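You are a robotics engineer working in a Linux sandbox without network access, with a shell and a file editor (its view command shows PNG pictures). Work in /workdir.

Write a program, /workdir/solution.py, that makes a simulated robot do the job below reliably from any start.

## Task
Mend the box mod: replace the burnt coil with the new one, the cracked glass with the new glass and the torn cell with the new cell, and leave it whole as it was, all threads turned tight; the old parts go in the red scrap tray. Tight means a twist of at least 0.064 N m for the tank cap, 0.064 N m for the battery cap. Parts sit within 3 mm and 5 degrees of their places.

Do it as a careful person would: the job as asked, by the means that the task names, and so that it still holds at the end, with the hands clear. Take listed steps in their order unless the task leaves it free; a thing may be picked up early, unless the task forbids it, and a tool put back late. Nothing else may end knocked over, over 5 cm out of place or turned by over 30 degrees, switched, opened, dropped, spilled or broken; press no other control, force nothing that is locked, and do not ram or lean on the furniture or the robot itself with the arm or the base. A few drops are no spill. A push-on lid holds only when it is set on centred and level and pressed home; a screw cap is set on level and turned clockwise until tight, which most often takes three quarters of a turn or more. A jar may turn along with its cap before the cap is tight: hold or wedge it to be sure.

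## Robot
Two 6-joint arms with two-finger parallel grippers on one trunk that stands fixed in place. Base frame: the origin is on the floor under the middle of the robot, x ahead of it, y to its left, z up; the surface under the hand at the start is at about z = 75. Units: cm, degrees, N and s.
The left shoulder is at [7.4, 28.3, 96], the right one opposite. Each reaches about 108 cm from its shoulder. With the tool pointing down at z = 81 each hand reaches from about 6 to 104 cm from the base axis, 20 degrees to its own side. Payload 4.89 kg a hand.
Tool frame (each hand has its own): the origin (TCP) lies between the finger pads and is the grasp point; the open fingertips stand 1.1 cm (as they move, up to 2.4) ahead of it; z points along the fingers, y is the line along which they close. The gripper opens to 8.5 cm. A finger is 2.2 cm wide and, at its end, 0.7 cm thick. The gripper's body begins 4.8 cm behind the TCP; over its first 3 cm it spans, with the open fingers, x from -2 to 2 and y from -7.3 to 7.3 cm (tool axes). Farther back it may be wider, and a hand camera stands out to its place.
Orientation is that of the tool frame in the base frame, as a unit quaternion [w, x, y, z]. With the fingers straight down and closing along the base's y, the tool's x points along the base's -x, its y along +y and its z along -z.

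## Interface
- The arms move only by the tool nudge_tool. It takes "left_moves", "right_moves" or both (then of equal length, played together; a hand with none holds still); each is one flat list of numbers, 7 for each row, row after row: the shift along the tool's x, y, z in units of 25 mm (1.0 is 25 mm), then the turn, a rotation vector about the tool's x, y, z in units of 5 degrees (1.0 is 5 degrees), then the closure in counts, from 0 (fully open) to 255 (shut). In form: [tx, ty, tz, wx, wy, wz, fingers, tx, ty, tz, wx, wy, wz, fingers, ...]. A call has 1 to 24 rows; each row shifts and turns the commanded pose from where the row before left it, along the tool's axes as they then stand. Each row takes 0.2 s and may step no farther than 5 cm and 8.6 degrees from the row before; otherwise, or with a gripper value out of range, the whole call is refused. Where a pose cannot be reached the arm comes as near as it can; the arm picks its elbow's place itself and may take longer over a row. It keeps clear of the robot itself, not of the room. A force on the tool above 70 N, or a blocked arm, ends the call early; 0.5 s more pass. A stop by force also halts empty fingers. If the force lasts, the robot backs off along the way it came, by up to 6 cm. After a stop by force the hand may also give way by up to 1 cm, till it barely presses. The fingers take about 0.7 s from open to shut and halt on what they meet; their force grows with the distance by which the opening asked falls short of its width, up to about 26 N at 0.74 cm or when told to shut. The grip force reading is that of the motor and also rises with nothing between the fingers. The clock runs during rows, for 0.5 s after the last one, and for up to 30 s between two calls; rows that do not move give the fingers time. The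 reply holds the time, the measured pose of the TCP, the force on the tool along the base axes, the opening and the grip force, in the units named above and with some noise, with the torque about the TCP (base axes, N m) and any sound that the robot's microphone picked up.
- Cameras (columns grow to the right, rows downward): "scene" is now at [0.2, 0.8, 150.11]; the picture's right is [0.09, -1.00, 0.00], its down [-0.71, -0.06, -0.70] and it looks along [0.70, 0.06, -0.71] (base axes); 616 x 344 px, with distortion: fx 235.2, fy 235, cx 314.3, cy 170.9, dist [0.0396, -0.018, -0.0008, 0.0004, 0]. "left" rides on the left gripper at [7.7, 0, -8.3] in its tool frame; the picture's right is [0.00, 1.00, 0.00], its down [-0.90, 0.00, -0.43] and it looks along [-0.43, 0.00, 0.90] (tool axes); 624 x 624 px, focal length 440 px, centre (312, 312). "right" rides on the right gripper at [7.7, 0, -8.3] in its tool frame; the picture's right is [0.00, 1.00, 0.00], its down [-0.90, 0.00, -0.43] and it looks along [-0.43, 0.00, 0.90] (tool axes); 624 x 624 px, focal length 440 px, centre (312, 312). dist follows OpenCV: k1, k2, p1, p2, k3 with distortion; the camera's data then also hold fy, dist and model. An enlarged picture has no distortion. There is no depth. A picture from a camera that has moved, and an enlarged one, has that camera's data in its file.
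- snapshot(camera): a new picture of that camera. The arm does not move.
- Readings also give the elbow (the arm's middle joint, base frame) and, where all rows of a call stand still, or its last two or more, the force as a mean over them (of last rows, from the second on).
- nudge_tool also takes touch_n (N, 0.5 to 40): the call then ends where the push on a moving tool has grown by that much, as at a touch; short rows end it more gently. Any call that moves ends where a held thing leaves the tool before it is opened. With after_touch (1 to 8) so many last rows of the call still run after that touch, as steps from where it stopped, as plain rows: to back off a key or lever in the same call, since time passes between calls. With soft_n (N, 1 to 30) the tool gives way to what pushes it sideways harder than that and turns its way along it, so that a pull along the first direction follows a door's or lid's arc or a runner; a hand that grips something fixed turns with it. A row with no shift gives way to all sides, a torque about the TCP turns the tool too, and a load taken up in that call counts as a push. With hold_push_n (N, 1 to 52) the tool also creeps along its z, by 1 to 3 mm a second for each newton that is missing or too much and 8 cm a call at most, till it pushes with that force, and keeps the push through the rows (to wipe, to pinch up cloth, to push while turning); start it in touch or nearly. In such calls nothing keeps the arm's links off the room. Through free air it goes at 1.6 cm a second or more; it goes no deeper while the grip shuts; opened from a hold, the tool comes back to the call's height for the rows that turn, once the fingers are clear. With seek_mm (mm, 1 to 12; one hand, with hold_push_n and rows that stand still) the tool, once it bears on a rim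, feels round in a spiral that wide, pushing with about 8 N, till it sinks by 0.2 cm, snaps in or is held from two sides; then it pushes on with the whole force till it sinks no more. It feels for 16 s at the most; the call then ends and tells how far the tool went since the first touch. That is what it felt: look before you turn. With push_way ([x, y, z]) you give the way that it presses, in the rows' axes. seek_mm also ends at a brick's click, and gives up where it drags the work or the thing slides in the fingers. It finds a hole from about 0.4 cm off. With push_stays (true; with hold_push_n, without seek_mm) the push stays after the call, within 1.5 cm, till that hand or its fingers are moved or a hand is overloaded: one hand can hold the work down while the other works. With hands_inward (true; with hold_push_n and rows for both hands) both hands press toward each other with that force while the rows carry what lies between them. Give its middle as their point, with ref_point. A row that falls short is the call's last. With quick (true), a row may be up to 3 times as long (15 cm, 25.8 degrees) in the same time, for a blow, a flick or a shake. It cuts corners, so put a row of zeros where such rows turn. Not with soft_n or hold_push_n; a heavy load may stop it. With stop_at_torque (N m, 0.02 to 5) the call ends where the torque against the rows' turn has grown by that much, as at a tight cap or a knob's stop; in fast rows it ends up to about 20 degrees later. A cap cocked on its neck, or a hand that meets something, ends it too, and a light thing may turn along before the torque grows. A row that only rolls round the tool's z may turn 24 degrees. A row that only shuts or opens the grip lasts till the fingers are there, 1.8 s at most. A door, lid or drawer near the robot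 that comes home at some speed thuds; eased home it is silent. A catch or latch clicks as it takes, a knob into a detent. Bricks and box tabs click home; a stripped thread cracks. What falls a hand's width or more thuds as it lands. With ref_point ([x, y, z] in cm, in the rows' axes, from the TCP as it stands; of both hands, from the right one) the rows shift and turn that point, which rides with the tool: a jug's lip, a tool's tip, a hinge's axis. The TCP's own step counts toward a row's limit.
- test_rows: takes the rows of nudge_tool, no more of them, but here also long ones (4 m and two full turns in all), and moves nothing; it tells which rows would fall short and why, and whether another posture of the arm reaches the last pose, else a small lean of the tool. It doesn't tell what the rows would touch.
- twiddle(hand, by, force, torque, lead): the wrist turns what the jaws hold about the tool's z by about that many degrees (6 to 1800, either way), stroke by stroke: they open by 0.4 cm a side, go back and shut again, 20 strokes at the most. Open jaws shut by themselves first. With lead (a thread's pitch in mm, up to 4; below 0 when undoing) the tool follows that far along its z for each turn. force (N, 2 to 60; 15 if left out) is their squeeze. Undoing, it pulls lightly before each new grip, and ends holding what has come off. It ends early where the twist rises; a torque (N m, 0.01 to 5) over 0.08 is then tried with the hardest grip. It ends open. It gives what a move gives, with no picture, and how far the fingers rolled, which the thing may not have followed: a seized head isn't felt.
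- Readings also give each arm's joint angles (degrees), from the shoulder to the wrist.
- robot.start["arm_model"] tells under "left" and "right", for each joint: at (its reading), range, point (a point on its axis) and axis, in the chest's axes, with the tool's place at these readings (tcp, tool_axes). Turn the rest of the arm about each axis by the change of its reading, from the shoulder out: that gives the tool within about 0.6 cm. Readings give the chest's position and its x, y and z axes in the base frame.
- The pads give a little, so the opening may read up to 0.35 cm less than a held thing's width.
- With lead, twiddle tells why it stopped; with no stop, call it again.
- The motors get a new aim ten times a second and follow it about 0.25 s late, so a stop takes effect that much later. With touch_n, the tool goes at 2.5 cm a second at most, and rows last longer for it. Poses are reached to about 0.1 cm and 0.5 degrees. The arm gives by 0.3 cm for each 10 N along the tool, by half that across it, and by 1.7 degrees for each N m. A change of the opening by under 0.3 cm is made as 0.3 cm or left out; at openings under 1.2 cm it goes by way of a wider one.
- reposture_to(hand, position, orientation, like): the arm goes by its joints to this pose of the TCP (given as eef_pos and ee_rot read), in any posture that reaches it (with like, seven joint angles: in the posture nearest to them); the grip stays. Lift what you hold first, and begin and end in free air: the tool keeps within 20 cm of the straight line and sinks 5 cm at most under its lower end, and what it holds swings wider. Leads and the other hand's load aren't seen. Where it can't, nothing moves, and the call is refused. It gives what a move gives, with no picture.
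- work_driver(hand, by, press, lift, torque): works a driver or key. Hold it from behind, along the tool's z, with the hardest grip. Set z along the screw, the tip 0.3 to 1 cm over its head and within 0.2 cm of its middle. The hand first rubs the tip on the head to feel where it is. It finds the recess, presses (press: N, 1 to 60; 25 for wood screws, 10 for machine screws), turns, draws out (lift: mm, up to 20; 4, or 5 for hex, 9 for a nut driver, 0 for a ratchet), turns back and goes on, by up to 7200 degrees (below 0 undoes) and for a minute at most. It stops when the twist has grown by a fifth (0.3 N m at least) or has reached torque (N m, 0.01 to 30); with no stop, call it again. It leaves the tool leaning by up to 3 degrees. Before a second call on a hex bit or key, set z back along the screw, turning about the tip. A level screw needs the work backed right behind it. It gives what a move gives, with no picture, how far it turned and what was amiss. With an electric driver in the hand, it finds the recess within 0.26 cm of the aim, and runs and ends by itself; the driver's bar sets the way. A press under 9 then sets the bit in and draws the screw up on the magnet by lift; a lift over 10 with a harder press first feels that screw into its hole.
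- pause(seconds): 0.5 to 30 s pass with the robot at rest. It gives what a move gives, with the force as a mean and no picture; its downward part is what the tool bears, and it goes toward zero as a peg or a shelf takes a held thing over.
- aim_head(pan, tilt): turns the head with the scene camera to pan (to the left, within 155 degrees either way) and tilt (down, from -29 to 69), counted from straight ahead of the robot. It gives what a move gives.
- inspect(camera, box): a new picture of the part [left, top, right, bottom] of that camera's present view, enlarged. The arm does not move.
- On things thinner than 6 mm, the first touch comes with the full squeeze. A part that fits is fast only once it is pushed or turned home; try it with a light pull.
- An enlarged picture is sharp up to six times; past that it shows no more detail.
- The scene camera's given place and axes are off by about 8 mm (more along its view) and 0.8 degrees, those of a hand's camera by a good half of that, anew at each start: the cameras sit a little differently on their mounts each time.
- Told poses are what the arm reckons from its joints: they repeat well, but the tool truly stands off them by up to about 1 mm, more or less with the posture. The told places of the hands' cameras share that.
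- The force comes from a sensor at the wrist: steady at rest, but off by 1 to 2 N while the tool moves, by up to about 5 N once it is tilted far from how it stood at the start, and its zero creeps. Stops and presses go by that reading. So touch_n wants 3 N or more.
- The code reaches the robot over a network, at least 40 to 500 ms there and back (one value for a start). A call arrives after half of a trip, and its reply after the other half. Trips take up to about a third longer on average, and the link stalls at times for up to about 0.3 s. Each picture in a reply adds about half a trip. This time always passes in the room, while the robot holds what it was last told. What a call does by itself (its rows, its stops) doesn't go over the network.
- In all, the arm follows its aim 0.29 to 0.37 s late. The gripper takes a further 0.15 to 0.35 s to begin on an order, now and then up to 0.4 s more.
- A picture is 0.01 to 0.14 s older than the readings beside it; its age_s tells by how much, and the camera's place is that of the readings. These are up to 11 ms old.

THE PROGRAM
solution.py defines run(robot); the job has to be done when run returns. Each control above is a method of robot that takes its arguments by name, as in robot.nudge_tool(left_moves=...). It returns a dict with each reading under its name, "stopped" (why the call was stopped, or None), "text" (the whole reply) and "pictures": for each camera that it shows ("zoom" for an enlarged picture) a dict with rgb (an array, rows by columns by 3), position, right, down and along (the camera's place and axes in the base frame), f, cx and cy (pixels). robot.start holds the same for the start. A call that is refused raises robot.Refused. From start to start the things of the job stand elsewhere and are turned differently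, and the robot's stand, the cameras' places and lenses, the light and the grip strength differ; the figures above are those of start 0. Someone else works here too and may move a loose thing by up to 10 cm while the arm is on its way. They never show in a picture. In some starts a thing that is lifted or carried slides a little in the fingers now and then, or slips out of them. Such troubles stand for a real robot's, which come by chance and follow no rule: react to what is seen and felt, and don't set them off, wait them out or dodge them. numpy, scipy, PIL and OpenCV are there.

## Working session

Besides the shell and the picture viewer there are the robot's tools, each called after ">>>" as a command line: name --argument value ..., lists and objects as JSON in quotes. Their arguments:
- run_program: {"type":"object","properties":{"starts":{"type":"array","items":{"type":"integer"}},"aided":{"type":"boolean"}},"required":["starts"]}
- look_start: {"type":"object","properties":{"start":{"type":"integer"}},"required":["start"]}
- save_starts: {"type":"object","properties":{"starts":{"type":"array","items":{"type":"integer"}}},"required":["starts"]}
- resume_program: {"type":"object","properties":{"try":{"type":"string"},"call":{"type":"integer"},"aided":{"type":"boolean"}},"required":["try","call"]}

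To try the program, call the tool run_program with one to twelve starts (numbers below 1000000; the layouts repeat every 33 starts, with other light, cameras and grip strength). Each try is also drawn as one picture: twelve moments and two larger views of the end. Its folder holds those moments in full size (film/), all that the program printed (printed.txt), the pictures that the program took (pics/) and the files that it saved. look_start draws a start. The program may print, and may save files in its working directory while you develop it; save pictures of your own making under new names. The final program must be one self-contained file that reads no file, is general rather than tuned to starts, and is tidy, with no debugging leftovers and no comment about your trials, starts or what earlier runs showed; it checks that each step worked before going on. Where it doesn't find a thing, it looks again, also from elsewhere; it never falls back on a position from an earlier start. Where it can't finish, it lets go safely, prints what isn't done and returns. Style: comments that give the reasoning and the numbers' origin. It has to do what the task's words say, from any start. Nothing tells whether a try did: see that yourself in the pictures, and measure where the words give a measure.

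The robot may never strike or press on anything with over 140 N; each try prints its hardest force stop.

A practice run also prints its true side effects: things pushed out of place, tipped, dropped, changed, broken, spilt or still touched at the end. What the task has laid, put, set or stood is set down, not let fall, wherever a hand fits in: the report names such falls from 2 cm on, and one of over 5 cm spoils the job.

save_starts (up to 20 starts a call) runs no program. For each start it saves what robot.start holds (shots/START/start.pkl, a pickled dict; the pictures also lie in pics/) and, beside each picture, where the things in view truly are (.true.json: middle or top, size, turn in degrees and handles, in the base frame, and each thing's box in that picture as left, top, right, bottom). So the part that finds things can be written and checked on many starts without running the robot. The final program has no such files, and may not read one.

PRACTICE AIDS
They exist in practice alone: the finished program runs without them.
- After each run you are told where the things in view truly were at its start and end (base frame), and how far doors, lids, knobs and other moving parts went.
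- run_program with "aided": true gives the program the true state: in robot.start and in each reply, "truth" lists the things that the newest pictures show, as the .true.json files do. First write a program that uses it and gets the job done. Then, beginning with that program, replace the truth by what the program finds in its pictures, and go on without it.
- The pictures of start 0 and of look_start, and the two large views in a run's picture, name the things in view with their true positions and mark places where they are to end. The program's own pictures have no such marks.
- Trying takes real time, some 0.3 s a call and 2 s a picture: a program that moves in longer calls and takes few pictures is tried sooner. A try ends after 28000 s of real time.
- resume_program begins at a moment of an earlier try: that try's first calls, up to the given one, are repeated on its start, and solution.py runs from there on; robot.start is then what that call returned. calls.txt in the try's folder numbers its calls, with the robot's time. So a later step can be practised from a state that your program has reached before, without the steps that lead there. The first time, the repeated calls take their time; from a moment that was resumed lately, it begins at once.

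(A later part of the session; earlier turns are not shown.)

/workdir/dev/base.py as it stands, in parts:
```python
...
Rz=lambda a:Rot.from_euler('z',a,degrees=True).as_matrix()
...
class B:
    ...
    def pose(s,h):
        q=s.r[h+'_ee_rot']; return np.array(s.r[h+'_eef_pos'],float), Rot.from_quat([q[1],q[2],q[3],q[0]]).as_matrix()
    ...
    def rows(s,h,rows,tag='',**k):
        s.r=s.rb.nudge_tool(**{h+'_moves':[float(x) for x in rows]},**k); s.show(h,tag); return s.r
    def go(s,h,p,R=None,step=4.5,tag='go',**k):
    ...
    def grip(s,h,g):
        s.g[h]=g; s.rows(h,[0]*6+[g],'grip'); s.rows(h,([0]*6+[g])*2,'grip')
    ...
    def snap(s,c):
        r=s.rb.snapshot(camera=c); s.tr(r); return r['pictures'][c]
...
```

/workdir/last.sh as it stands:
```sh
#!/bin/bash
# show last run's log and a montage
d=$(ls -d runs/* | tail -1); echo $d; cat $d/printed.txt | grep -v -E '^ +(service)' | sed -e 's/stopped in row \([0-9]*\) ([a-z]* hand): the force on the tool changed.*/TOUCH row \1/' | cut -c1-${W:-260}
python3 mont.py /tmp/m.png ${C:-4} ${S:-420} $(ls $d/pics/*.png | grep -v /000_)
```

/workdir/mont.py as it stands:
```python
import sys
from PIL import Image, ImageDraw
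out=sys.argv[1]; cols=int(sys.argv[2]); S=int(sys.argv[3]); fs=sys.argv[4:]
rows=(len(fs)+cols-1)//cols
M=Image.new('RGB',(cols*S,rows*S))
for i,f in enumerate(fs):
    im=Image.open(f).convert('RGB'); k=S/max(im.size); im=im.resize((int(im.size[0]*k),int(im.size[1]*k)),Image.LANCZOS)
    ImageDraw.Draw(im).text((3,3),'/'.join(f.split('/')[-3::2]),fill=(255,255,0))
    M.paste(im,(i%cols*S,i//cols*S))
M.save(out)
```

>>> resume_program --try "012_start0" --call 546 --aided true

```text
start 0: the program ran to its end; ended at 994 s after 87 calls; force stops 0; side effects: tank cap is still touched; picture: runs/013_start0/film.png
truly, at the start (base frame, cm): new glass middle [80.0, 26.9, 76.7], turned -86.0 degrees; new cell middle [72.1, 13.6, 78.5], turned 78.0 degrees; new coil middle [69.0, 21.4, 75.6], turned -19.0 degrees; tank cap middle [74.8, 4.7, 88.0], turned -90.0 degrees; battery cap middle [74.8, 0.9, 84.5], turned -90.0 degrees; cracked glass middle [74.8, 4.7, 85.9], turned -90.0 degrees; scrap tray top [76.2, -14.7, 75.7], turned -99.0 degrees; red scrap tray middle [76.2, -14.7, 76.5], turned -99.0 degrees; box mod middle [74.8, 2.8, 80.5], turned -90.0 degrees; service cradle middle [74.8, 2.8, 77.0], turned -90.0 degrees; new parts holder middle [74.8, 22.0, 76.3], turned -90.0 degrees; puff tester's pump knob middle [87.1, -44.0, 78.2], slid to -0.0 (shut 0.0, open 7.8); 12 V socket switch middle [96.4, 46.2, 80.7], turned to -12.0 degrees (shut -12.0, open 12.0)
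truly, at the end (base frame, cm): new glass middle [74.9, 4.7, 85.9], turned -168.0 degrees; new cell middle [72.1, 13.6, 78.5], turned 78.0 degrees; new coil middle [74.9, 4.7, 85.2], turned -171.0 degrees; tank cap middle [74.9, 4.7, 88.1], turned -121.0 degrees; battery cap middle [62.0, -14.9, 76.1], turned -178.0 degrees; burnt coil middle [76.1, -17.1, 77.0], turned -89.0 degrees; cracked glass middle [76.0, -12.0, 77.1], turned -90.0 degrees; torn cell middle [78.6, -14.5, 78.9], turned -91.0 degrees; scrap tray top [76.2, -14.7, 75.7], turned -99.0 degrees; box mod middle [74.8, 2.8, 80.5], turned -90.0 degrees; service cradle middle [74.8, 2.8, 77.0], turned -90.0 degrees; new parts holder middle [74.8, 22.0, 76.3], turned -90.0 degrees; red scrap tray middle [76.2, -14.7, 76.5], turned -99.0 degrees; assembled e-cigarette's atomiser middle [97.7, 6.0, 75.8], turned 178.0 degrees; assembled e-cigarette's battery middle [97.6, 2.1, 75.8], turned 178.0 degrees; assembled e-cigarette's cartridge middle [97.8, 7.8, 75.8], turned 178.0 degrees
truly, parts that move: puff tester's pump knob slides from 0 (shut) to 78 (open) mm: -0 at the start, -0 to -0 on the way, -0 at the end; 12 V socket switch turns from -12 (shut) to 12 (open) degrees: -12 at the start, -12 to -12 on the way, -12 at the end
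1] w 2.48 gf 25.8  []
turn 252 r t 916.9 [74.78, 4.69, 90.16] rv [ 0.2  0.  42.3] F [0.3, -0.1, 0.3] T [0.06, -0.17, -0.01] w 2.48 gf 25.9  []
turn 288 r t 918.8 [74.79, 4.69, 90.15] rv [0.2 0.1 6.2] F [0.8, -1.3, 2.4] T [0.15, 0.13, 0.0] w 2.48 gf 25.8  []
       tank cap [74.8, 4.7, 88.2] [2.5, 2.5, 3.8] -49.0 0 [86.3, 90.1]
turn 324 r t 935.5 [74.82, 4.76, 90.13] rv [0.000e+00 1.000e-01 1.142e+02] F [0.4, -1.2, 0.5] T [0.11, 0.04, 0.0] w 2.52 gf 26.2  []
turn 360 r t 937.4 [74.82, 4.75, 90.11] rv [-0.1  0.1 77.9] F [0.2, -0.6, 0.4] T [0.01, 0.0, -0.01] w 2.52 gf 25.8  []
turn 396 r t 939.2 [74.82, 4.73, 90.1] rv [-0.1  0.  42.1] F [0.2, -0.3, 0.2] T [-0.02, 0.02, 0.0] w 2.52 gf 25.8  []
turn 432 r t 941.1 [74.83, 4.72, 90.09] rv [-0.1  0.1  6. ] F [0.4, -0.7, 0.0] T [0.08, 0.03, 0.01] w 2.52 gf 25.8  []
       tank cap [74.8, 4.7, 88.1] [2.5, 2.5, 3.8] 167.0 0 [86.2, 90.0]
turn 468 r t 957.8 [74.8, 4.68, 90.06] rv [-1.000e-01  0.000e+00  1.143e+02] F [0.2, -1.0, 2.6] T [0.04, 0.07, -0.01] w 2.52 gf 26.6  []
turn 504 r t 959.7 [74.77, 4.67, 90.05] rv [-0.1  0.  77.8] F [0.5, -1.2, 2.6] T [0.14, 0.1, 0.02] w 2.52 gf 25.9  []
turn 540 r t 961.5 [74.77, 4.7, 90.07] rv [-0.1  0.  41.7] F [1.1, -0.6, 2.6] T [0.06, 0.16, 0.01] w 2.52 gf 25.8  []
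turn 576 r t 963.4 [74.76, 4.72, 90.06] rv [-0.1  0.1  5.7] F [0.7, -1.4, 3.3] T [0.2, 0.07, 0.02] w 2.52 gf 26.0  []
       tank cap [74.8, 4.7, 88.1] [2.5, 2.5, 3.8] 23.0 0 [86.2, 90.0]
turn 594 r t 979.8 [74.87, 4.63, 90.06] rv [0.000e+00 1.000e-01 1.318e+02] F [-0.2, -0.2, 0.6] T [-0.02, 0.01, 0.01] w 2.48 gf 26.1  []
turn 612 r t 981.7 [74.85, 4.65, 90.06] rv [  0.    0.3 114.1] F [-0.8, -1.9, -0.1] T [0.1, -0.12, 0.0] w 2.48 gf 25.7  []
turn 630 r t 983.5 [74.81, 4.64, 90.05] rv [ 0.   0.  95.8] F [-0.5, -2.2, 0.1] T [-0.02, 0.23, 0.0] w 2.48 gf 25.9  []
turn 648 r t 985.4 [74.83, 4.63, 90.05] rv [ 0.   0.1 77.9] F [0.0, -1.3, -0.4] T [0.13, 0.07, 0.01] w 2.48 gf 25.8  []
turn 666 r t 987.3 [74.84, 4.62, 90.05] rv [ 0.1  0.1 59.7] F [-0.8, -0.9, -0.3] T [0.1, 0.25, 0.02] w 2.48 gf 25.8  []
turn 684 r t 989.2 [74.82, 4.61, 90.04] rv [ 0.2 -0.2 41.9] F [-1.1, -0.2, -0.1] T [0.1, 0.14, 0.02] w 2.48 gf 25.5  []
turn 702 r t 991.1 [74.84, 4.64, 90.04] rv [ 0.3 -0.1 24. ] F [-0.1, -0.7, 0.4] T [0.14, 0.03, 0.01] w 2.48 gf 25.3  []
turn 720 r t 993.0 [74.81, 4.67, 90.04] rv [ 0.1 -0.2  6.1] F [0.6, -0.6, 0.9] T [0.12, 0.13, 0.09] w 2.48 gf 26.2  []
       tank cap [74.9, 4.7, 88.1] [2.5, 2.5, 3.8] -121.0 1 [86.1, 90.0]
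```

```bash
cd /workdir && W=150 ./last.sh;  python3 mont.py /tmp/m.png 4 400 $(ls runs/013_start0/pics/*zoom.png)
```

```text
runs/013_start0
go r t 888.7 [74.85, 4.72, 90.08] rv [  0.   -0.2 150.2] F [0.2, -0.4, 0.6] T [0.06, 0.01, 0.0] w 2.52 gf 25.4 TOUCH row 18
       tank cap [74.8, 4.7, 88.2] [2.5, 2.5, 3.8] -121.0 0 [86.3, 90.1]
turn 36 r t 891.3 [74.85, 4.72, 90.07] rv [ 0.000e+00 -1.000e-01  1.143e+02] F [0.9, -0.7, 0.8] T [0.08, 0.16, 0.0] w 2.52 gf 25.6  []
turn 72 r t 893.2 [74.84, 4.72, 90.06] rv [-0.1 -0.1 78.4] F [0.7, -0.3, 0.2] T [0.05, 0.12, 0.01] w 2.52 gf 25.7  []
turn 108 r t 895.1 [74.83, 4.72, 90.05] rv [-0.1  0.  42.1] F [0.2, -0.2, 2.3] T [0.02, 0.06, 0.02] w 2.52 gf 25.6  []
turn 144 r t 896.9 [74.82, 4.72, 90.04] rv [ 0.1 -0.1  6.1] F [0.4, -0.4, 2.9] T [-0.14, 0.03, 0.02] w 2.52 gf 26.0  []
       tank cap [74.8, 4.7, 88.2] [2.5, 2.5, 3.8] 95.0 0 [86.3, 90.1]
turn 180 r t 913.2 [74.82, 4.69, 90.18] rv [  0.4   0.  114.3] F [0.3, -0.6, 0.0] T [0.15, 0.02, -0.01] w 2.48 gf 26.1  []
turn 216 r t 915.0 [74.82, 4.7, 90.17] rv [ 0.1  0.  78.2] F [0.4, -0.1, 0.2] T [0.03, 0.06, -0.01] w 2.48 gf 25.8  []
turn 252 r t 916.9 [74.78, 4.69, 90.16] rv [ 0.2  0.  42.3] F [0.3, -0.1, 0.3] T [0.06, -0.17, -0.01] w 2.48 gf 25.9  []
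turn 288 r t 918.8 [74.79, 4.69, 90.15] rv [0.2 0.1 6.2] F [0.8, -1.3, 2.4] T [0.15, 0.13, 0.0] w 2.48 gf 25.8  []
       tank cap [74.8, 4.7, 88.2] [2.5, 2.5, 3.8] -49.0 0 [86.3, 90.1]
turn 324 r t 935.5 [74.82, 4.76, 90.13] rv [0.000e+00 1.000e-01 1.142e+02] F [0.4, -1.2, 0.5] T [0.11, 0.04, 0.0] w 2.52 gf 26.2  []
turn 360 r t 937.4 [74.82, 4.75, 90.11] rv [-0.1  0.1 77.9] F [0.2, -0.6, 0.4] T [0.01, 0.0, -0.01] w 2.52 gf 25.8  []
turn 396 r t 939.2 [74.82, 4.73, 90.1] rv [-0.1  0.  42.1] F [0.2, -0.3, 0.2] T [-0.02, 0.02, 0.0] w 2.52 gf 25.8  []
turn 432 r t 941.1 [74.83, 4.72, 90.09] rv [-0.1  0.1  6. ] F [0.4, -0.7, 0.0] T [0.08, 0.03, 0.01] w 2.52 gf 25.8  []
       tank cap [74.8, 4.7, 88.1] [2.5, 2.5, 3.8] 167.0 0 [86.2, 90.0]
turn 468 r t 957.8 [74.8, 4.68, 90.06] rv [-1.000e-01  0.000e+00  1.143e+02] F [0.2, -1.0, 2.6] T [0.04, 0.07, -0.01] w 2.52 gf 26.6  []
turn 504 r t 959.7 [74.77, 4.67, 90.05] rv [-0.1  0.  77.8] F [0.5, -1.2, 2.6] T [0.14, 0.1, 0.02] w 2.52 gf 25.9  []
turn 540 r t 961.5 [74.77, 4.7, 90.07] rv [-0.1  0.  41.7] F [1.1, -0.6, 2.6] T [0.06, 0.16, 0.01] w 2.52 gf 25.8  []
turn 576 r t 963.4 [74.76, 4.72, 90.06] rv [-0.1  0.1  5.7] F [0.7, -1.4, 3.3] T [0.2, 0.07, 0.02] w 2.52 gf 26.0  []
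       tank cap [74.8, 4.7, 88.1] [2.5, 2.5, 3.8] 23.0 0 [86.2, 90.0]
turn 594 r t 979.8 [74.87, 4.63, 90.06] rv [0.000e+00 1.000e-01 1.318e+02] F [-0.2, -0.2, 0.6] T [-0.02, 0.01, 0.01] w 2.48 gf 26.1  []
turn 612 r t 981.7 [74.85, 4.65, 90.06] rv [  0.    0.3 114.1] F [-0.8, -1.9, -0.1] T [0.1, -0.12, 0.0] w 2.48 gf 25.7  []
turn 630 r t 983.5 [74.81, 4.64, 90.05] rv [ 0.   0.  95.8] F [-0.5, -2.2, 0.1] T [-0.02, 0.23, 0.0] w 2.48 gf 25.9  []
turn 648 r t 985.4 [74.83, 4.63, 90.05] rv [ 0.   0.1 77.9] F [0.0, -1.3, -0.4] T [0.13, 0.07, 0.01] w 2.48 gf 25.8  []
turn 666 r t 987.3 [74.84, 4.62, 90.05] rv [ 0.1  0.1 59.7] F [-0.8, -0.9, -0.3] T [0.1, 0.25, 0.02] w 2.48 gf 25.8  []
turn 684 r t 989.2 [74.82, 4.61, 90.04] rv [ 0.2 -0.2 41.9] F [-1.1, -0.2, -0.1] T [0.1, 0.14, 0.02] w 2.48 gf 25.5  []
turn 702 r t 991.1 [74.84, 4.64, 90.04] rv [ 0.3 -0.1 24. ] F [-0.1, -0.7, 0.4] T [0.14, 0.03, 0.01] w 2.48 gf 25.3  []
turn 720 r t 993.0 [74.81, 4.67, 90.04] rv [ 0.1 -0.2  6.1] F [0.6, -0.6, 0.9] T [0.12, 0.13, 0.09] w 2.48 gf 26.2  []
       tank cap [74.9, 4.7, 88.1] [2.5, 2.5, 3.8] -121.0 1 [86.1, 90.0]
```

View /tmp/m.png

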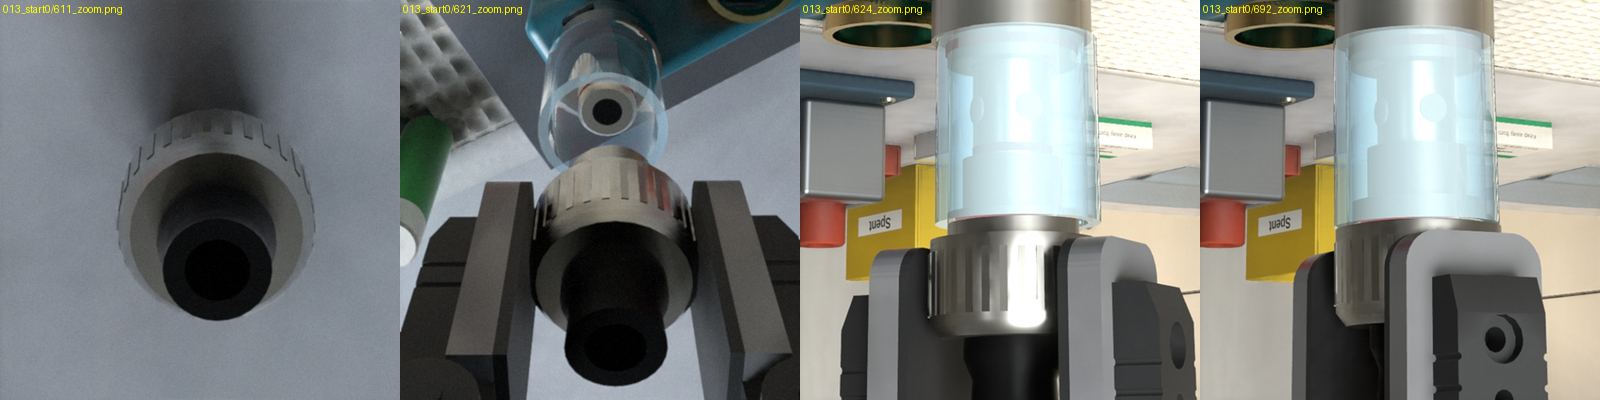

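```bash
cd /workdir && cat > dev/e9.py <<'E'
def run(robot):
    b=B(robot); R='right'; L='left'
    T=np.array([74.8,4.7,0]); Z=np.array([0,0,1.]); C=np.array([74.8,0.9,0]); X=np.array([1.,0,0])
    show=b.show; q=lambda *a:None
    b.watch=('tank cap','box mod','cradle')
    for j in range(16):
        b.rows(R,[0,0,0,0,0,3/5,255]+[0,0,0,0,0,0,255]*3,'turn %d'%(3*j+3))
        if j%4==3: b.snap(L)
E
cat dev/base.py dev/e9.py > solution.py; tail -3 runs/013_start0/calls.txt
```

```text
631 993.0 s nudge_tool
632 993.2 s snapshot
633 993.6 s inspect
```

>>> resume_program --try "013_start0" --call 631 --aided true

```text
start 0: the program ran to its end; ended at 1022 s after 20 calls; force stops 0; side effects: tank cap is still touched; picture: runs/014_start0/film.png
truly, at the start (base frame, cm): new glass middle [80.0, 26.9, 76.7], turned -86.0 degrees; new cell middle [72.1, 13.6, 78.5], turned 78.0 degrees; new coil middle [69.0, 21.4, 75.6], turned -19.0 degrees; tank cap middle [74.8, 4.7, 88.0], turned -90.0 degrees; battery cap middle [74.8, 0.9, 84.5], turned -90.0 degrees; cracked glass middle [74.8, 4.7, 85.9], turned -90.0 degrees; scrap tray top [76.2, -14.7, 75.7], turned -99.0 degrees; red scrap tray middle [76.2, -14.7, 76.5], turned -99.0 degrees; box mod middle [74.8, 2.8, 80.5], turned -90.0 degrees; service cradle middle [74.8, 2.8, 77.0], turned -90.0 degrees; new parts holder middle [74.8, 22.0, 76.3], turned -90.0 degrees; puff tester's pump knob middle [87.1, -44.0, 78.2], slid to -0.0 (shut 0.0, open 7.8); 12 V socket switch middle [96.4, 46.2, 80.7], turned to -12.0 degrees (shut -12.0, open 12.0)
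truly, at the end (base frame, cm): new glass middle [74.8, 4.7, 85.9], turned -168.0 degrees; new cell middle [72.1, 13.6, 78.5], turned 78.0 degrees; new coil middle [74.8, 4.7, 85.2], turned -171.0 degrees; tank cap middle [74.8, 4.7, 88.0], turned -122.0 degrees; battery cap middle [62.0, -14.9, 76.1], turned -178.0 degrees; burnt coil middle [76.1, -17.1, 77.0], turned -89.0 degrees; cracked glass middle [76.0, -12.0, 77.1], turned -90.0 degrees; torn cell middle [78.6, -14.5, 78.9], turned -91.0 degrees; scrap tray top [76.2, -14.7, 75.7], turned -99.0 degrees; box mod middle [74.8, 2.8, 80.5], turned -91.0 degrees; service cradle middle [74.8, 2.8, 77.0], turned -90.0 degrees; new parts holder middle [74.8, 22.0, 76.3], turned -90.0 degrees; red scrap tray middle [76.2, -14.7, 76.5], turned -99.0 degrees; assembled e-cigarette's atomiser middle [97.7, 6.0, 75.8], turned 178.0 degrees; assembled e-cigarette's battery middle [97.6, 2.1, 75.8], turned 178.0 degrees; assembled e-cigarette's cartridge middle [97.8, 7.8, 75.8], turned 178.0 degrees
truly, parts that move: puff tester's pump knob slides from 0 (shut) to 78 (open) mm: -0 at the start, -0 to -0 on the way, -0 at the end; 12 V socket switch turns from -12 (shut) to 12 (open) degrees: -12 at the start, -12 to -12 on the way, -12 at the end
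T [0.18, -0.08, 0.25] w 2.48 gf 26.2  []
turn 12 r t 999.7 [74.84, 4.68, 90.01] rv [ 0.  -0.2 -5.6] F [1.0, -0.9, 0.6] T [0.09, 0.08, 0.24] w 2.52 gf 25.8  []
       tank cap [74.8, 4.7, 88.0] [2.5, 2.5, 3.8] -122.0 0 [86.1, 89.9]
       box mod [74.8, 2.8, 80.5] [6.8, 3.0, 8.8] -91.0 0 [76.1, 84.9]
       service cradle [74.8, 2.8, 77.0] [13.0, 9.0, 3.4] -90.0 0 [75.3, 78.7]
turn 15 r t 1001.8 [74.84, 4.68, 90.01] rv [ 0.  -0.2 -8.8] F [1.0, -0.9, 1.0] T [0.1, 0.11, 0.23] w 2.52 gf 25.2  []
turn 18 r t 1003.4 [74.84, 4.68, 90.01] rv [  0.   -0.3 -11.7] F [0.3, -0.9, 0.5] T [0.11, 0.02, 0.17] w 2.52 gf 25.3  []
turn 21 r t 1005.1 [74.84, 4.68, 90.01] rv [  0.   -0.3 -14.9] F [0.6, -1.6, 0.5] T [0.2, 0.08, 0.15] w 2.52 gf 26.1  []
turn 24 r t 1006.8 [74.84, 4.68, 90.01] rv [  0.   -0.2 -17.8] F [0.4, -1.4, 0.5] T [0.17, 0.05, 0.13] w 2.48 gf 26.2  []
       tank cap [74.8, 4.7, 88.0] [2.5, 2.5, 3.8] -122.0 0 [86.1, 89.9]
       box mod [74.8, 2.8, 80.5] [6.8, 3.0, 8.8] -91.0 0 [76.1, 84.9]
       service cradle [74.8, 2.8, 77.0] [13.0, 9.0, 3.4] -90.0 0 [75.3, 78.7]
turn 27 r t 1008.8 [74.84, 4.68, 90.01] rv [  0.   -0.2 -20.6] F [0.4, -0.9, 0.1] T [0.11, 0.04, 0.18] w 2.48 gf 25.8  []
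turn 30 r t 1010.4 [74.84, 4.67, 90.01] rv [  0.   -0.3 -23.9] F [0.4, -1.1, 0.3] T [0.1, 0.05, 0.28] w 2.48 gf 25.8  []
turn 33 r t 1012.1 [74.84, 4.67, 90.01] rv [ -0.1  -0.3 -26.3] F [1.0, -0.7, -0.1] T [0.06, 0.12, 0.28] w 2.48 gf 26.4  []
turn 36 r t 1013.8 [74.84, 4.67, 90.0] rv [  0.   -0.3 -29.7] F [0.2, -1.7, -0.1] T [0.19, 0.0, 0.21] w 2.52 gf 25.7  []
       tank cap [74.8, 4.7, 88.0] [2.5, 2.5, 3.8] -122.0 0 [86.1, 89.9]
       box mod [74.8, 2.8, 80.5] [6.8, 3.0, 8.8] -91.0 0 [76.1, 84.9]
       service cradle [74.8, 2.8, 77.0] [13.0, 9.0, 3.4] -90.0 0 [75.3, 78.7]
turn 39 r t 1016.7 [74.84, 4.67, 90.01] rv [ -0.1  -0.2 -32.9] F [0.1, -1.2, 0.2] T [0.15, 0.04, 0.19] w 2.52 gf 25.9  []
turn 42 r t 1018.3 [74.84, 4.67, 90.02] rv [ -0.1  -0.2 -35.7] F [-0.2, -1.7, 0.4] T [0.19, -0.03, 0.17] w 2.52 gf 25.6  []
turn 45 r t 1020.0 [74.85, 4.66, 90.03] rv [ -0.1  -0.2 -38.8] F [1.0, -0.9, 0.8] T [0.09, 0.13, 0.1] w 2.48 gf 25.6  []
turn 48 r t 1021.7 [74.85, 4.65, 90.04] rv [  0.1   0.  -41.8] F [-0.6, -0.5, 0.7] T [0.02, -0.07, 0.15] w 2.48 gf 25.5  []
       tank cap [74.8, 4.7, 88.0] [2.5, 2.5, 3.8] -122.0 0 [86.1, 89.9]
       box mod [74.8, 2.8, 80.5] [6.8, 3.0, 8.8] -91.0 0 [76.1, 84.9]
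       service cradle [74.8, 2.8, 77.0] [13.0, 9.0, 3.4] -90.0 0 [75.3, 78.7]
```

```bash
cd /workdir
cat > dev/e9.py <<'E'
def run(robot):
    b=B(robot); R='right'; L='left'
    b.watch=('burnt','box mod')
    b.g[R]=255
    for j in range(10):
        b.rows(R,[0,0,-0.01,0,0,0,255]*6+[0,0,0,0,0,0,255]*3,'pull')
        b.snap(L)
E
cat dev/base.py dev/e9.py > solution.py; grep -n -E ' (158|160|161)\.' runs/007_start0/calls.txt
```

```text
63:63 158.9 s nudge_tool
64:64 160.1 s nudge_tool
65:65 161.6 s nudge_tool
```

>>> resume_program --try "007_start0" --call 64 --aided true

```text
start 0: the program ran to its end; ended at 192 s after 20 calls; force stops 0; side effects: coil burnt is still touched; picture: runs/015_start0/film.png
truly, at the start (base frame, cm): new glass middle [80.0, 26.9, 76.7], turned -86.0 degrees; new cell middle [72.1, 13.6, 78.5], turned 78.0 degrees; new coil middle [69.0, 21.4, 75.6], turned -19.0 degrees; tank cap middle [74.8, 4.7, 88.0], turned -90.0 degrees; battery cap middle [74.8, 0.9, 84.5], turned -90.0 degrees; cracked glass middle [74.8, 4.7, 85.9], turned -90.0 degrees; scrap tray top [76.2, -14.7, 75.7], turned -99.0 degrees; red scrap tray middle [76.2, -14.7, 76.5], turned -99.0 degrees; box mod middle [74.8, 2.8, 80.5], turned -90.0 degrees; service cradle middle [74.8, 2.8, 77.0], turned -90.0 degrees; new parts holder middle [74.8, 22.0, 76.3], turned -90.0 degrees; puff tester's pump knob middle [87.1, -44.0, 78.2], slid to -0.0 (shut 0.0, open 7.8); 12 V socket switch middle [96.4, 46.2, 80.7], turned to -12.0 degrees (shut -12.0, open 12.0)
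truly, at the end (base frame, cm): new cell middle [72.1, 13.6, 78.5], turned 78.0 degrees; new coil middle [69.0, 21.4, 75.6], turned -19.0 degrees; tank cap middle [62.1, -8.0, 76.9], turned 179.0 degrees; battery cap middle [74.8, 0.9, 84.5], turned -90.0 degrees; burnt coil middle [74.9, 4.7, 86.4], turned -90.0 degrees; cracked glass middle [76.0, -12.0, 77.1], turned -90.0 degrees; scrap tray top [76.2, -14.7, 75.7], turned -99.0 degrees; box mod middle [74.8, 2.8, 80.5], turned -90.0 degrees; service cradle middle [74.8, 2.8, 77.0], turned -90.0 degrees; new parts holder middle [74.8, 22.0, 76.3], turned -90.0 degrees; red scrap tray middle [76.2, -14.7, 76.5], turned -99.0 degrees; charging lead middle [95.0, 20.2, 75.5]; assembled e-cigarette's battery middle [97.6, 2.1, 75.8], turned 178.0 degrees; mains adapter middle [99.3, 18.4, 76.5], turned -124.0 degrees; USB plug middle [97.4, 14.3, 75.8], turned -123.0 degrees; bare white battery middle [101.4, 0.7, 75.8], turned 176.0 degrees
truly, parts that move: puff tester's pump knob slides from 0 (shut) to 78 (open) mm: -0 at the start, -0 to -0 on the way, -0 at the end; 12 V socket switch turns from -12 (shut) to 12 (open) degrees: -12 at the start, -12 to -12 on the way, -12 at the end; blister cover turns from 0 (shut) to 120 (open) degrees: -0 at the start, -0 to -0 on the way, -0 at the end
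 gf 26.3  []
       burnt coil [74.8, 4.7, 85.4] [1.2, 1.2, 2.6] -90.0 0 [84.1, 86.7]
       box mod [74.8, 2.8, 80.6] [6.8, 3.0, 8.8] -90.0 0 [76.2, 85.1]
pull r t 166.7 [74.86, 4.67, 87.87] rv [-0.1 -0.4 89.7] F [-0.7, 0.0, -2.1] T [-0.03, -0.1, -0.02] w 1.18 gf 26.5  []
       burnt coil [74.8, 4.7, 85.5] [1.2, 1.2, 2.6] -90.0 0 [84.2, 86.8]
       box mod [74.8, 2.8, 80.8] [6.8, 3.0, 8.8] -90.0 0 [76.3, 85.2]
pull r t 169.7 [74.85, 4.66, 88.01] rv [-0.1 -0.4 89.7] F [-0.2, 0.3, -1.9] T [-0.05, -0.03, -0.02] w 1.18 gf 25.6  []
       burnt coil [74.9, 4.7, 85.6] [1.2, 1.2, 2.6] -90.0 0 [84.3, 86.9]
       box mod [74.8, 2.8, 80.9] [6.8, 3.0, 8.8] -90.0 0 [76.5, 85.3]
pull r t 173.6 [74.84, 4.66, 88.1] rv [-0.1 -0.4 89.7] F [-0.2, -0.3, 0.6] T [0.05, -0.05, -0.02] w 1.18 gf 25.8  ['heard: pop']
       burnt coil [74.8, 4.7, 85.7] [1.2, 1.2, 2.6] -90.0 0 [84.4, 87.0]
       box mod [74.8, 2.8, 80.5] [6.8, 3.0, 8.8] -90.0 0 [76.1, 84.9]
pull r t 176.6 [74.84, 4.68, 88.19] rv [-0.1 -0.5 89.7] F [0.1, -0.5, 0.3] T [0.09, 0.0, -0.02] w 1.18 gf 25.7  []
       burnt coil [74.9, 4.7, 85.8] [1.2, 1.2, 2.6] -90.0 0 [84.5, 87.1]
       box mod [74.8, 2.8, 80.5] [6.8, 3.0, 8.8] -90.0 0 [76.1, 84.9]
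pull r t 179.7 [74.82, 4.67, 88.42] rv [-0.1 -0.5 89.7] F [0.3, 0.1, 0.0] T [-0.01, 0.03, -0.02] w 1.18 gf 25.7  []
       burnt coil [74.9, 4.7, 86.0] [1.2, 1.2, 2.6] -90.0 0 [84.7, 87.3]
       box mod [74.8, 2.8, 80.5] [6.8, 3.0, 8.8] -90.0 0 [76.1, 84.9]
pull r t 182.7 [74.85, 4.66, 88.51] rv [-0.1 -0.5 89.7] F [0.1, -0.1, 0.0] T [0.03, 0.01, -0.02] w 1.18 gf 26.2  []
       burnt coil [74.9, 4.7, 86.1] [1.2, 1.2, 2.6] -90.0 0 [84.8, 87.4]
       box mod [74.8, 2.8, 80.5] [6.8, 3.0, 8.8] -90.0 0 [76.1, 84.9]
pull r t 185.7 [74.85, 4.66, 88.61] rv [-0.1 -0.5 89.7] F [0.1, 0.6, 0.4] T [-0.09, 0.0, -0.03] w 1.18 gf 26.3  []
       burnt coil [74.9, 4.7, 86.2] [1.2, 1.2, 2.6] -90.0 0 [84.9, 87.5]
       box mod [74.8, 2.8, 80.5] [6.8, 3.0, 8.8] -90.0 0 [76.1, 84.9]
pull r t 188.8 [74.85, 4.65, 88.69] rv [-0.1 -0.5 89.7] F [0.0, 0.0, -0.1] T [0.0, 0.0, -0.01] w 1.18 gf 25.7  []
       burnt coil [74.9, 4.7, 86.3] [1.2, 1.2, 2.6] -90.0 0 [85.0, 87.6]
       box mod [74.8, 2.8, 80.5] [6.8, 3.0, 8.8] -90.0 0 [76.1, 84.9]
pull r t 191.8 [74.84, 4.66, 88.79] rv [-0.1 -0.5 89.7] F [0.1, 0.1, -0.5] T [0.0, 0.01, -0.02] w 1.18 gf 25.9  []
       burnt coil [74.9, 4.7, 86.4] [1.2, 1.2, 2.6] -90.0 0 [85.1, 87.7]
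       box mod [74.8, 2.8, 80.5] [6.8, 3.0, 8.8] -90.0 0 [76.1, 84.9]
```

```bash
cd /workdir && head -12 runs/015_start0/printed.txt | cut -c1-150
```

```text
pull r t 163.7 [74.84, 4.69, 87.76] rv [-0.1 -0.4 89.7] F [0.0, 0.0, -0.4] T [-0.02, -0.04, -0.02] w 1.18 gf 26.3  []
       burnt coil [74.8, 4.7, 85.4] [1.2, 1.2, 2.6] -90.0 0 [84.1, 86.7]
       box mod [74.8, 2.8, 80.6] [6.8, 3.0, 8.8] -90.0 0 [76.2, 85.1]
pull r t 166.7 [74.86, 4.67, 87.87] rv [-0.1 -0.4 89.7] F [-0.7, 0.0, -2.1] T [-0.03, -0.1, -0.02] w 1.18 gf 26.5  []
       burnt coil [74.8, 4.7, 85.5] [1.2, 1.2, 2.6] -90.0 0 [84.2, 86.8]
       box mod [74.8, 2.8, 80.8] [6.8, 3.0, 8.8] -90.0 0 [76.3, 85.2]
pull r t 169.7 [74.85, 4.66, 88.01] rv [-0.1 -0.4 89.7] F [-0.2, 0.3, -1.9] T [-0.05, -0.03, -0.02] w 1.18 gf 25.6  []
       burnt coil [74.9, 4.7, 85.6] [1.2, 1.2, 2.6] -90.0 0 [84.3, 86.9]
       box mod [74.8, 2.8, 80.9] [6.8, 3.0, 8.8] -90.0 0 [76.5, 85.3]
pull r t 173.6 [74.84, 4.66, 88.1] rv [-0.1 -0.4 89.7] F [-0.2, -0.3, 0.6] T [0.05, -0.05, -0.02] w 1.18 gf 25.8  ['heard: pop']
       burnt coil [74.8, 4.7, 85.7] [1.2, 1.2, 2.6] -90.0 0 [84.4, 87.0]
       box mod [74.8, 2.8, 80.5] [6.8, 3.0, 8.8] -90.0 0 [76.1, 84.9]
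```

```bash
cd /workdir
cat > dev/c1.py <<'E'
import pickle
def run(robot):
    b=B(robot); b.show=lambda *a:None; Z=np.array([0,0,1.])
    T=robot.start['truth']; T=T['things'] if isinstance(T,dict) else T
    tank=np.array([t['centre'] for t in T if t['name']=='tank cap'][0])
    out=[]
    def keep(tag,h,r):
        pic=r['pictures'].get('zoom') or r['pictures'][h]
        out.append(dict(tag=tag,hand=h,pic=pic,p=r[h+'_eef_pos'],q=r[h+'_ee_rot'],w=r[h+'_grip_width'],tank=tank))
    b.go('left',[tank[0]-24,28,90],D); b.go('right',[tank[0]-24,-28,90],D)
    for h,s in(('left',1),('right',-1)):
        keep('open',h,robot.snapshot(camera=h))
        keep('openL',h,robot.inspect(camera=h,box=[0,330,260,590]))
        keep('openR',h,robot.inspect(camera=h,box=[364,330,624,590]))
        b.grip(h,255)
        keep('shut',h,robot.inspect(camera=h,box=[212,310,412,510]))
        b.grip(h,0)
        for x,y,z in((-6,7,99),(-6,0,95)):
            for a in(-120,-60,0,60,120):
                b.go(h,[tank[0]+x,tank[1]+y*s,z],Rz(a)@D) if a>-120 else (b.go(h,b.pose(h)[0]*[1,1,0]+Z*z,D),b.go(h,[tank[0]+x,tank[1]+y*s,z],Rz(a)@D))
                robot.pause(seconds=0.5)
                keep('roll',h,robot.snapshot(camera=h))
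        b.go(h,[55,40*s,105],D)
    pickle.dump(out,open('cal.pkl','wb'))
E
cat dev/base.py dev/c1.py > solution.py
```

```text
(no output)
```

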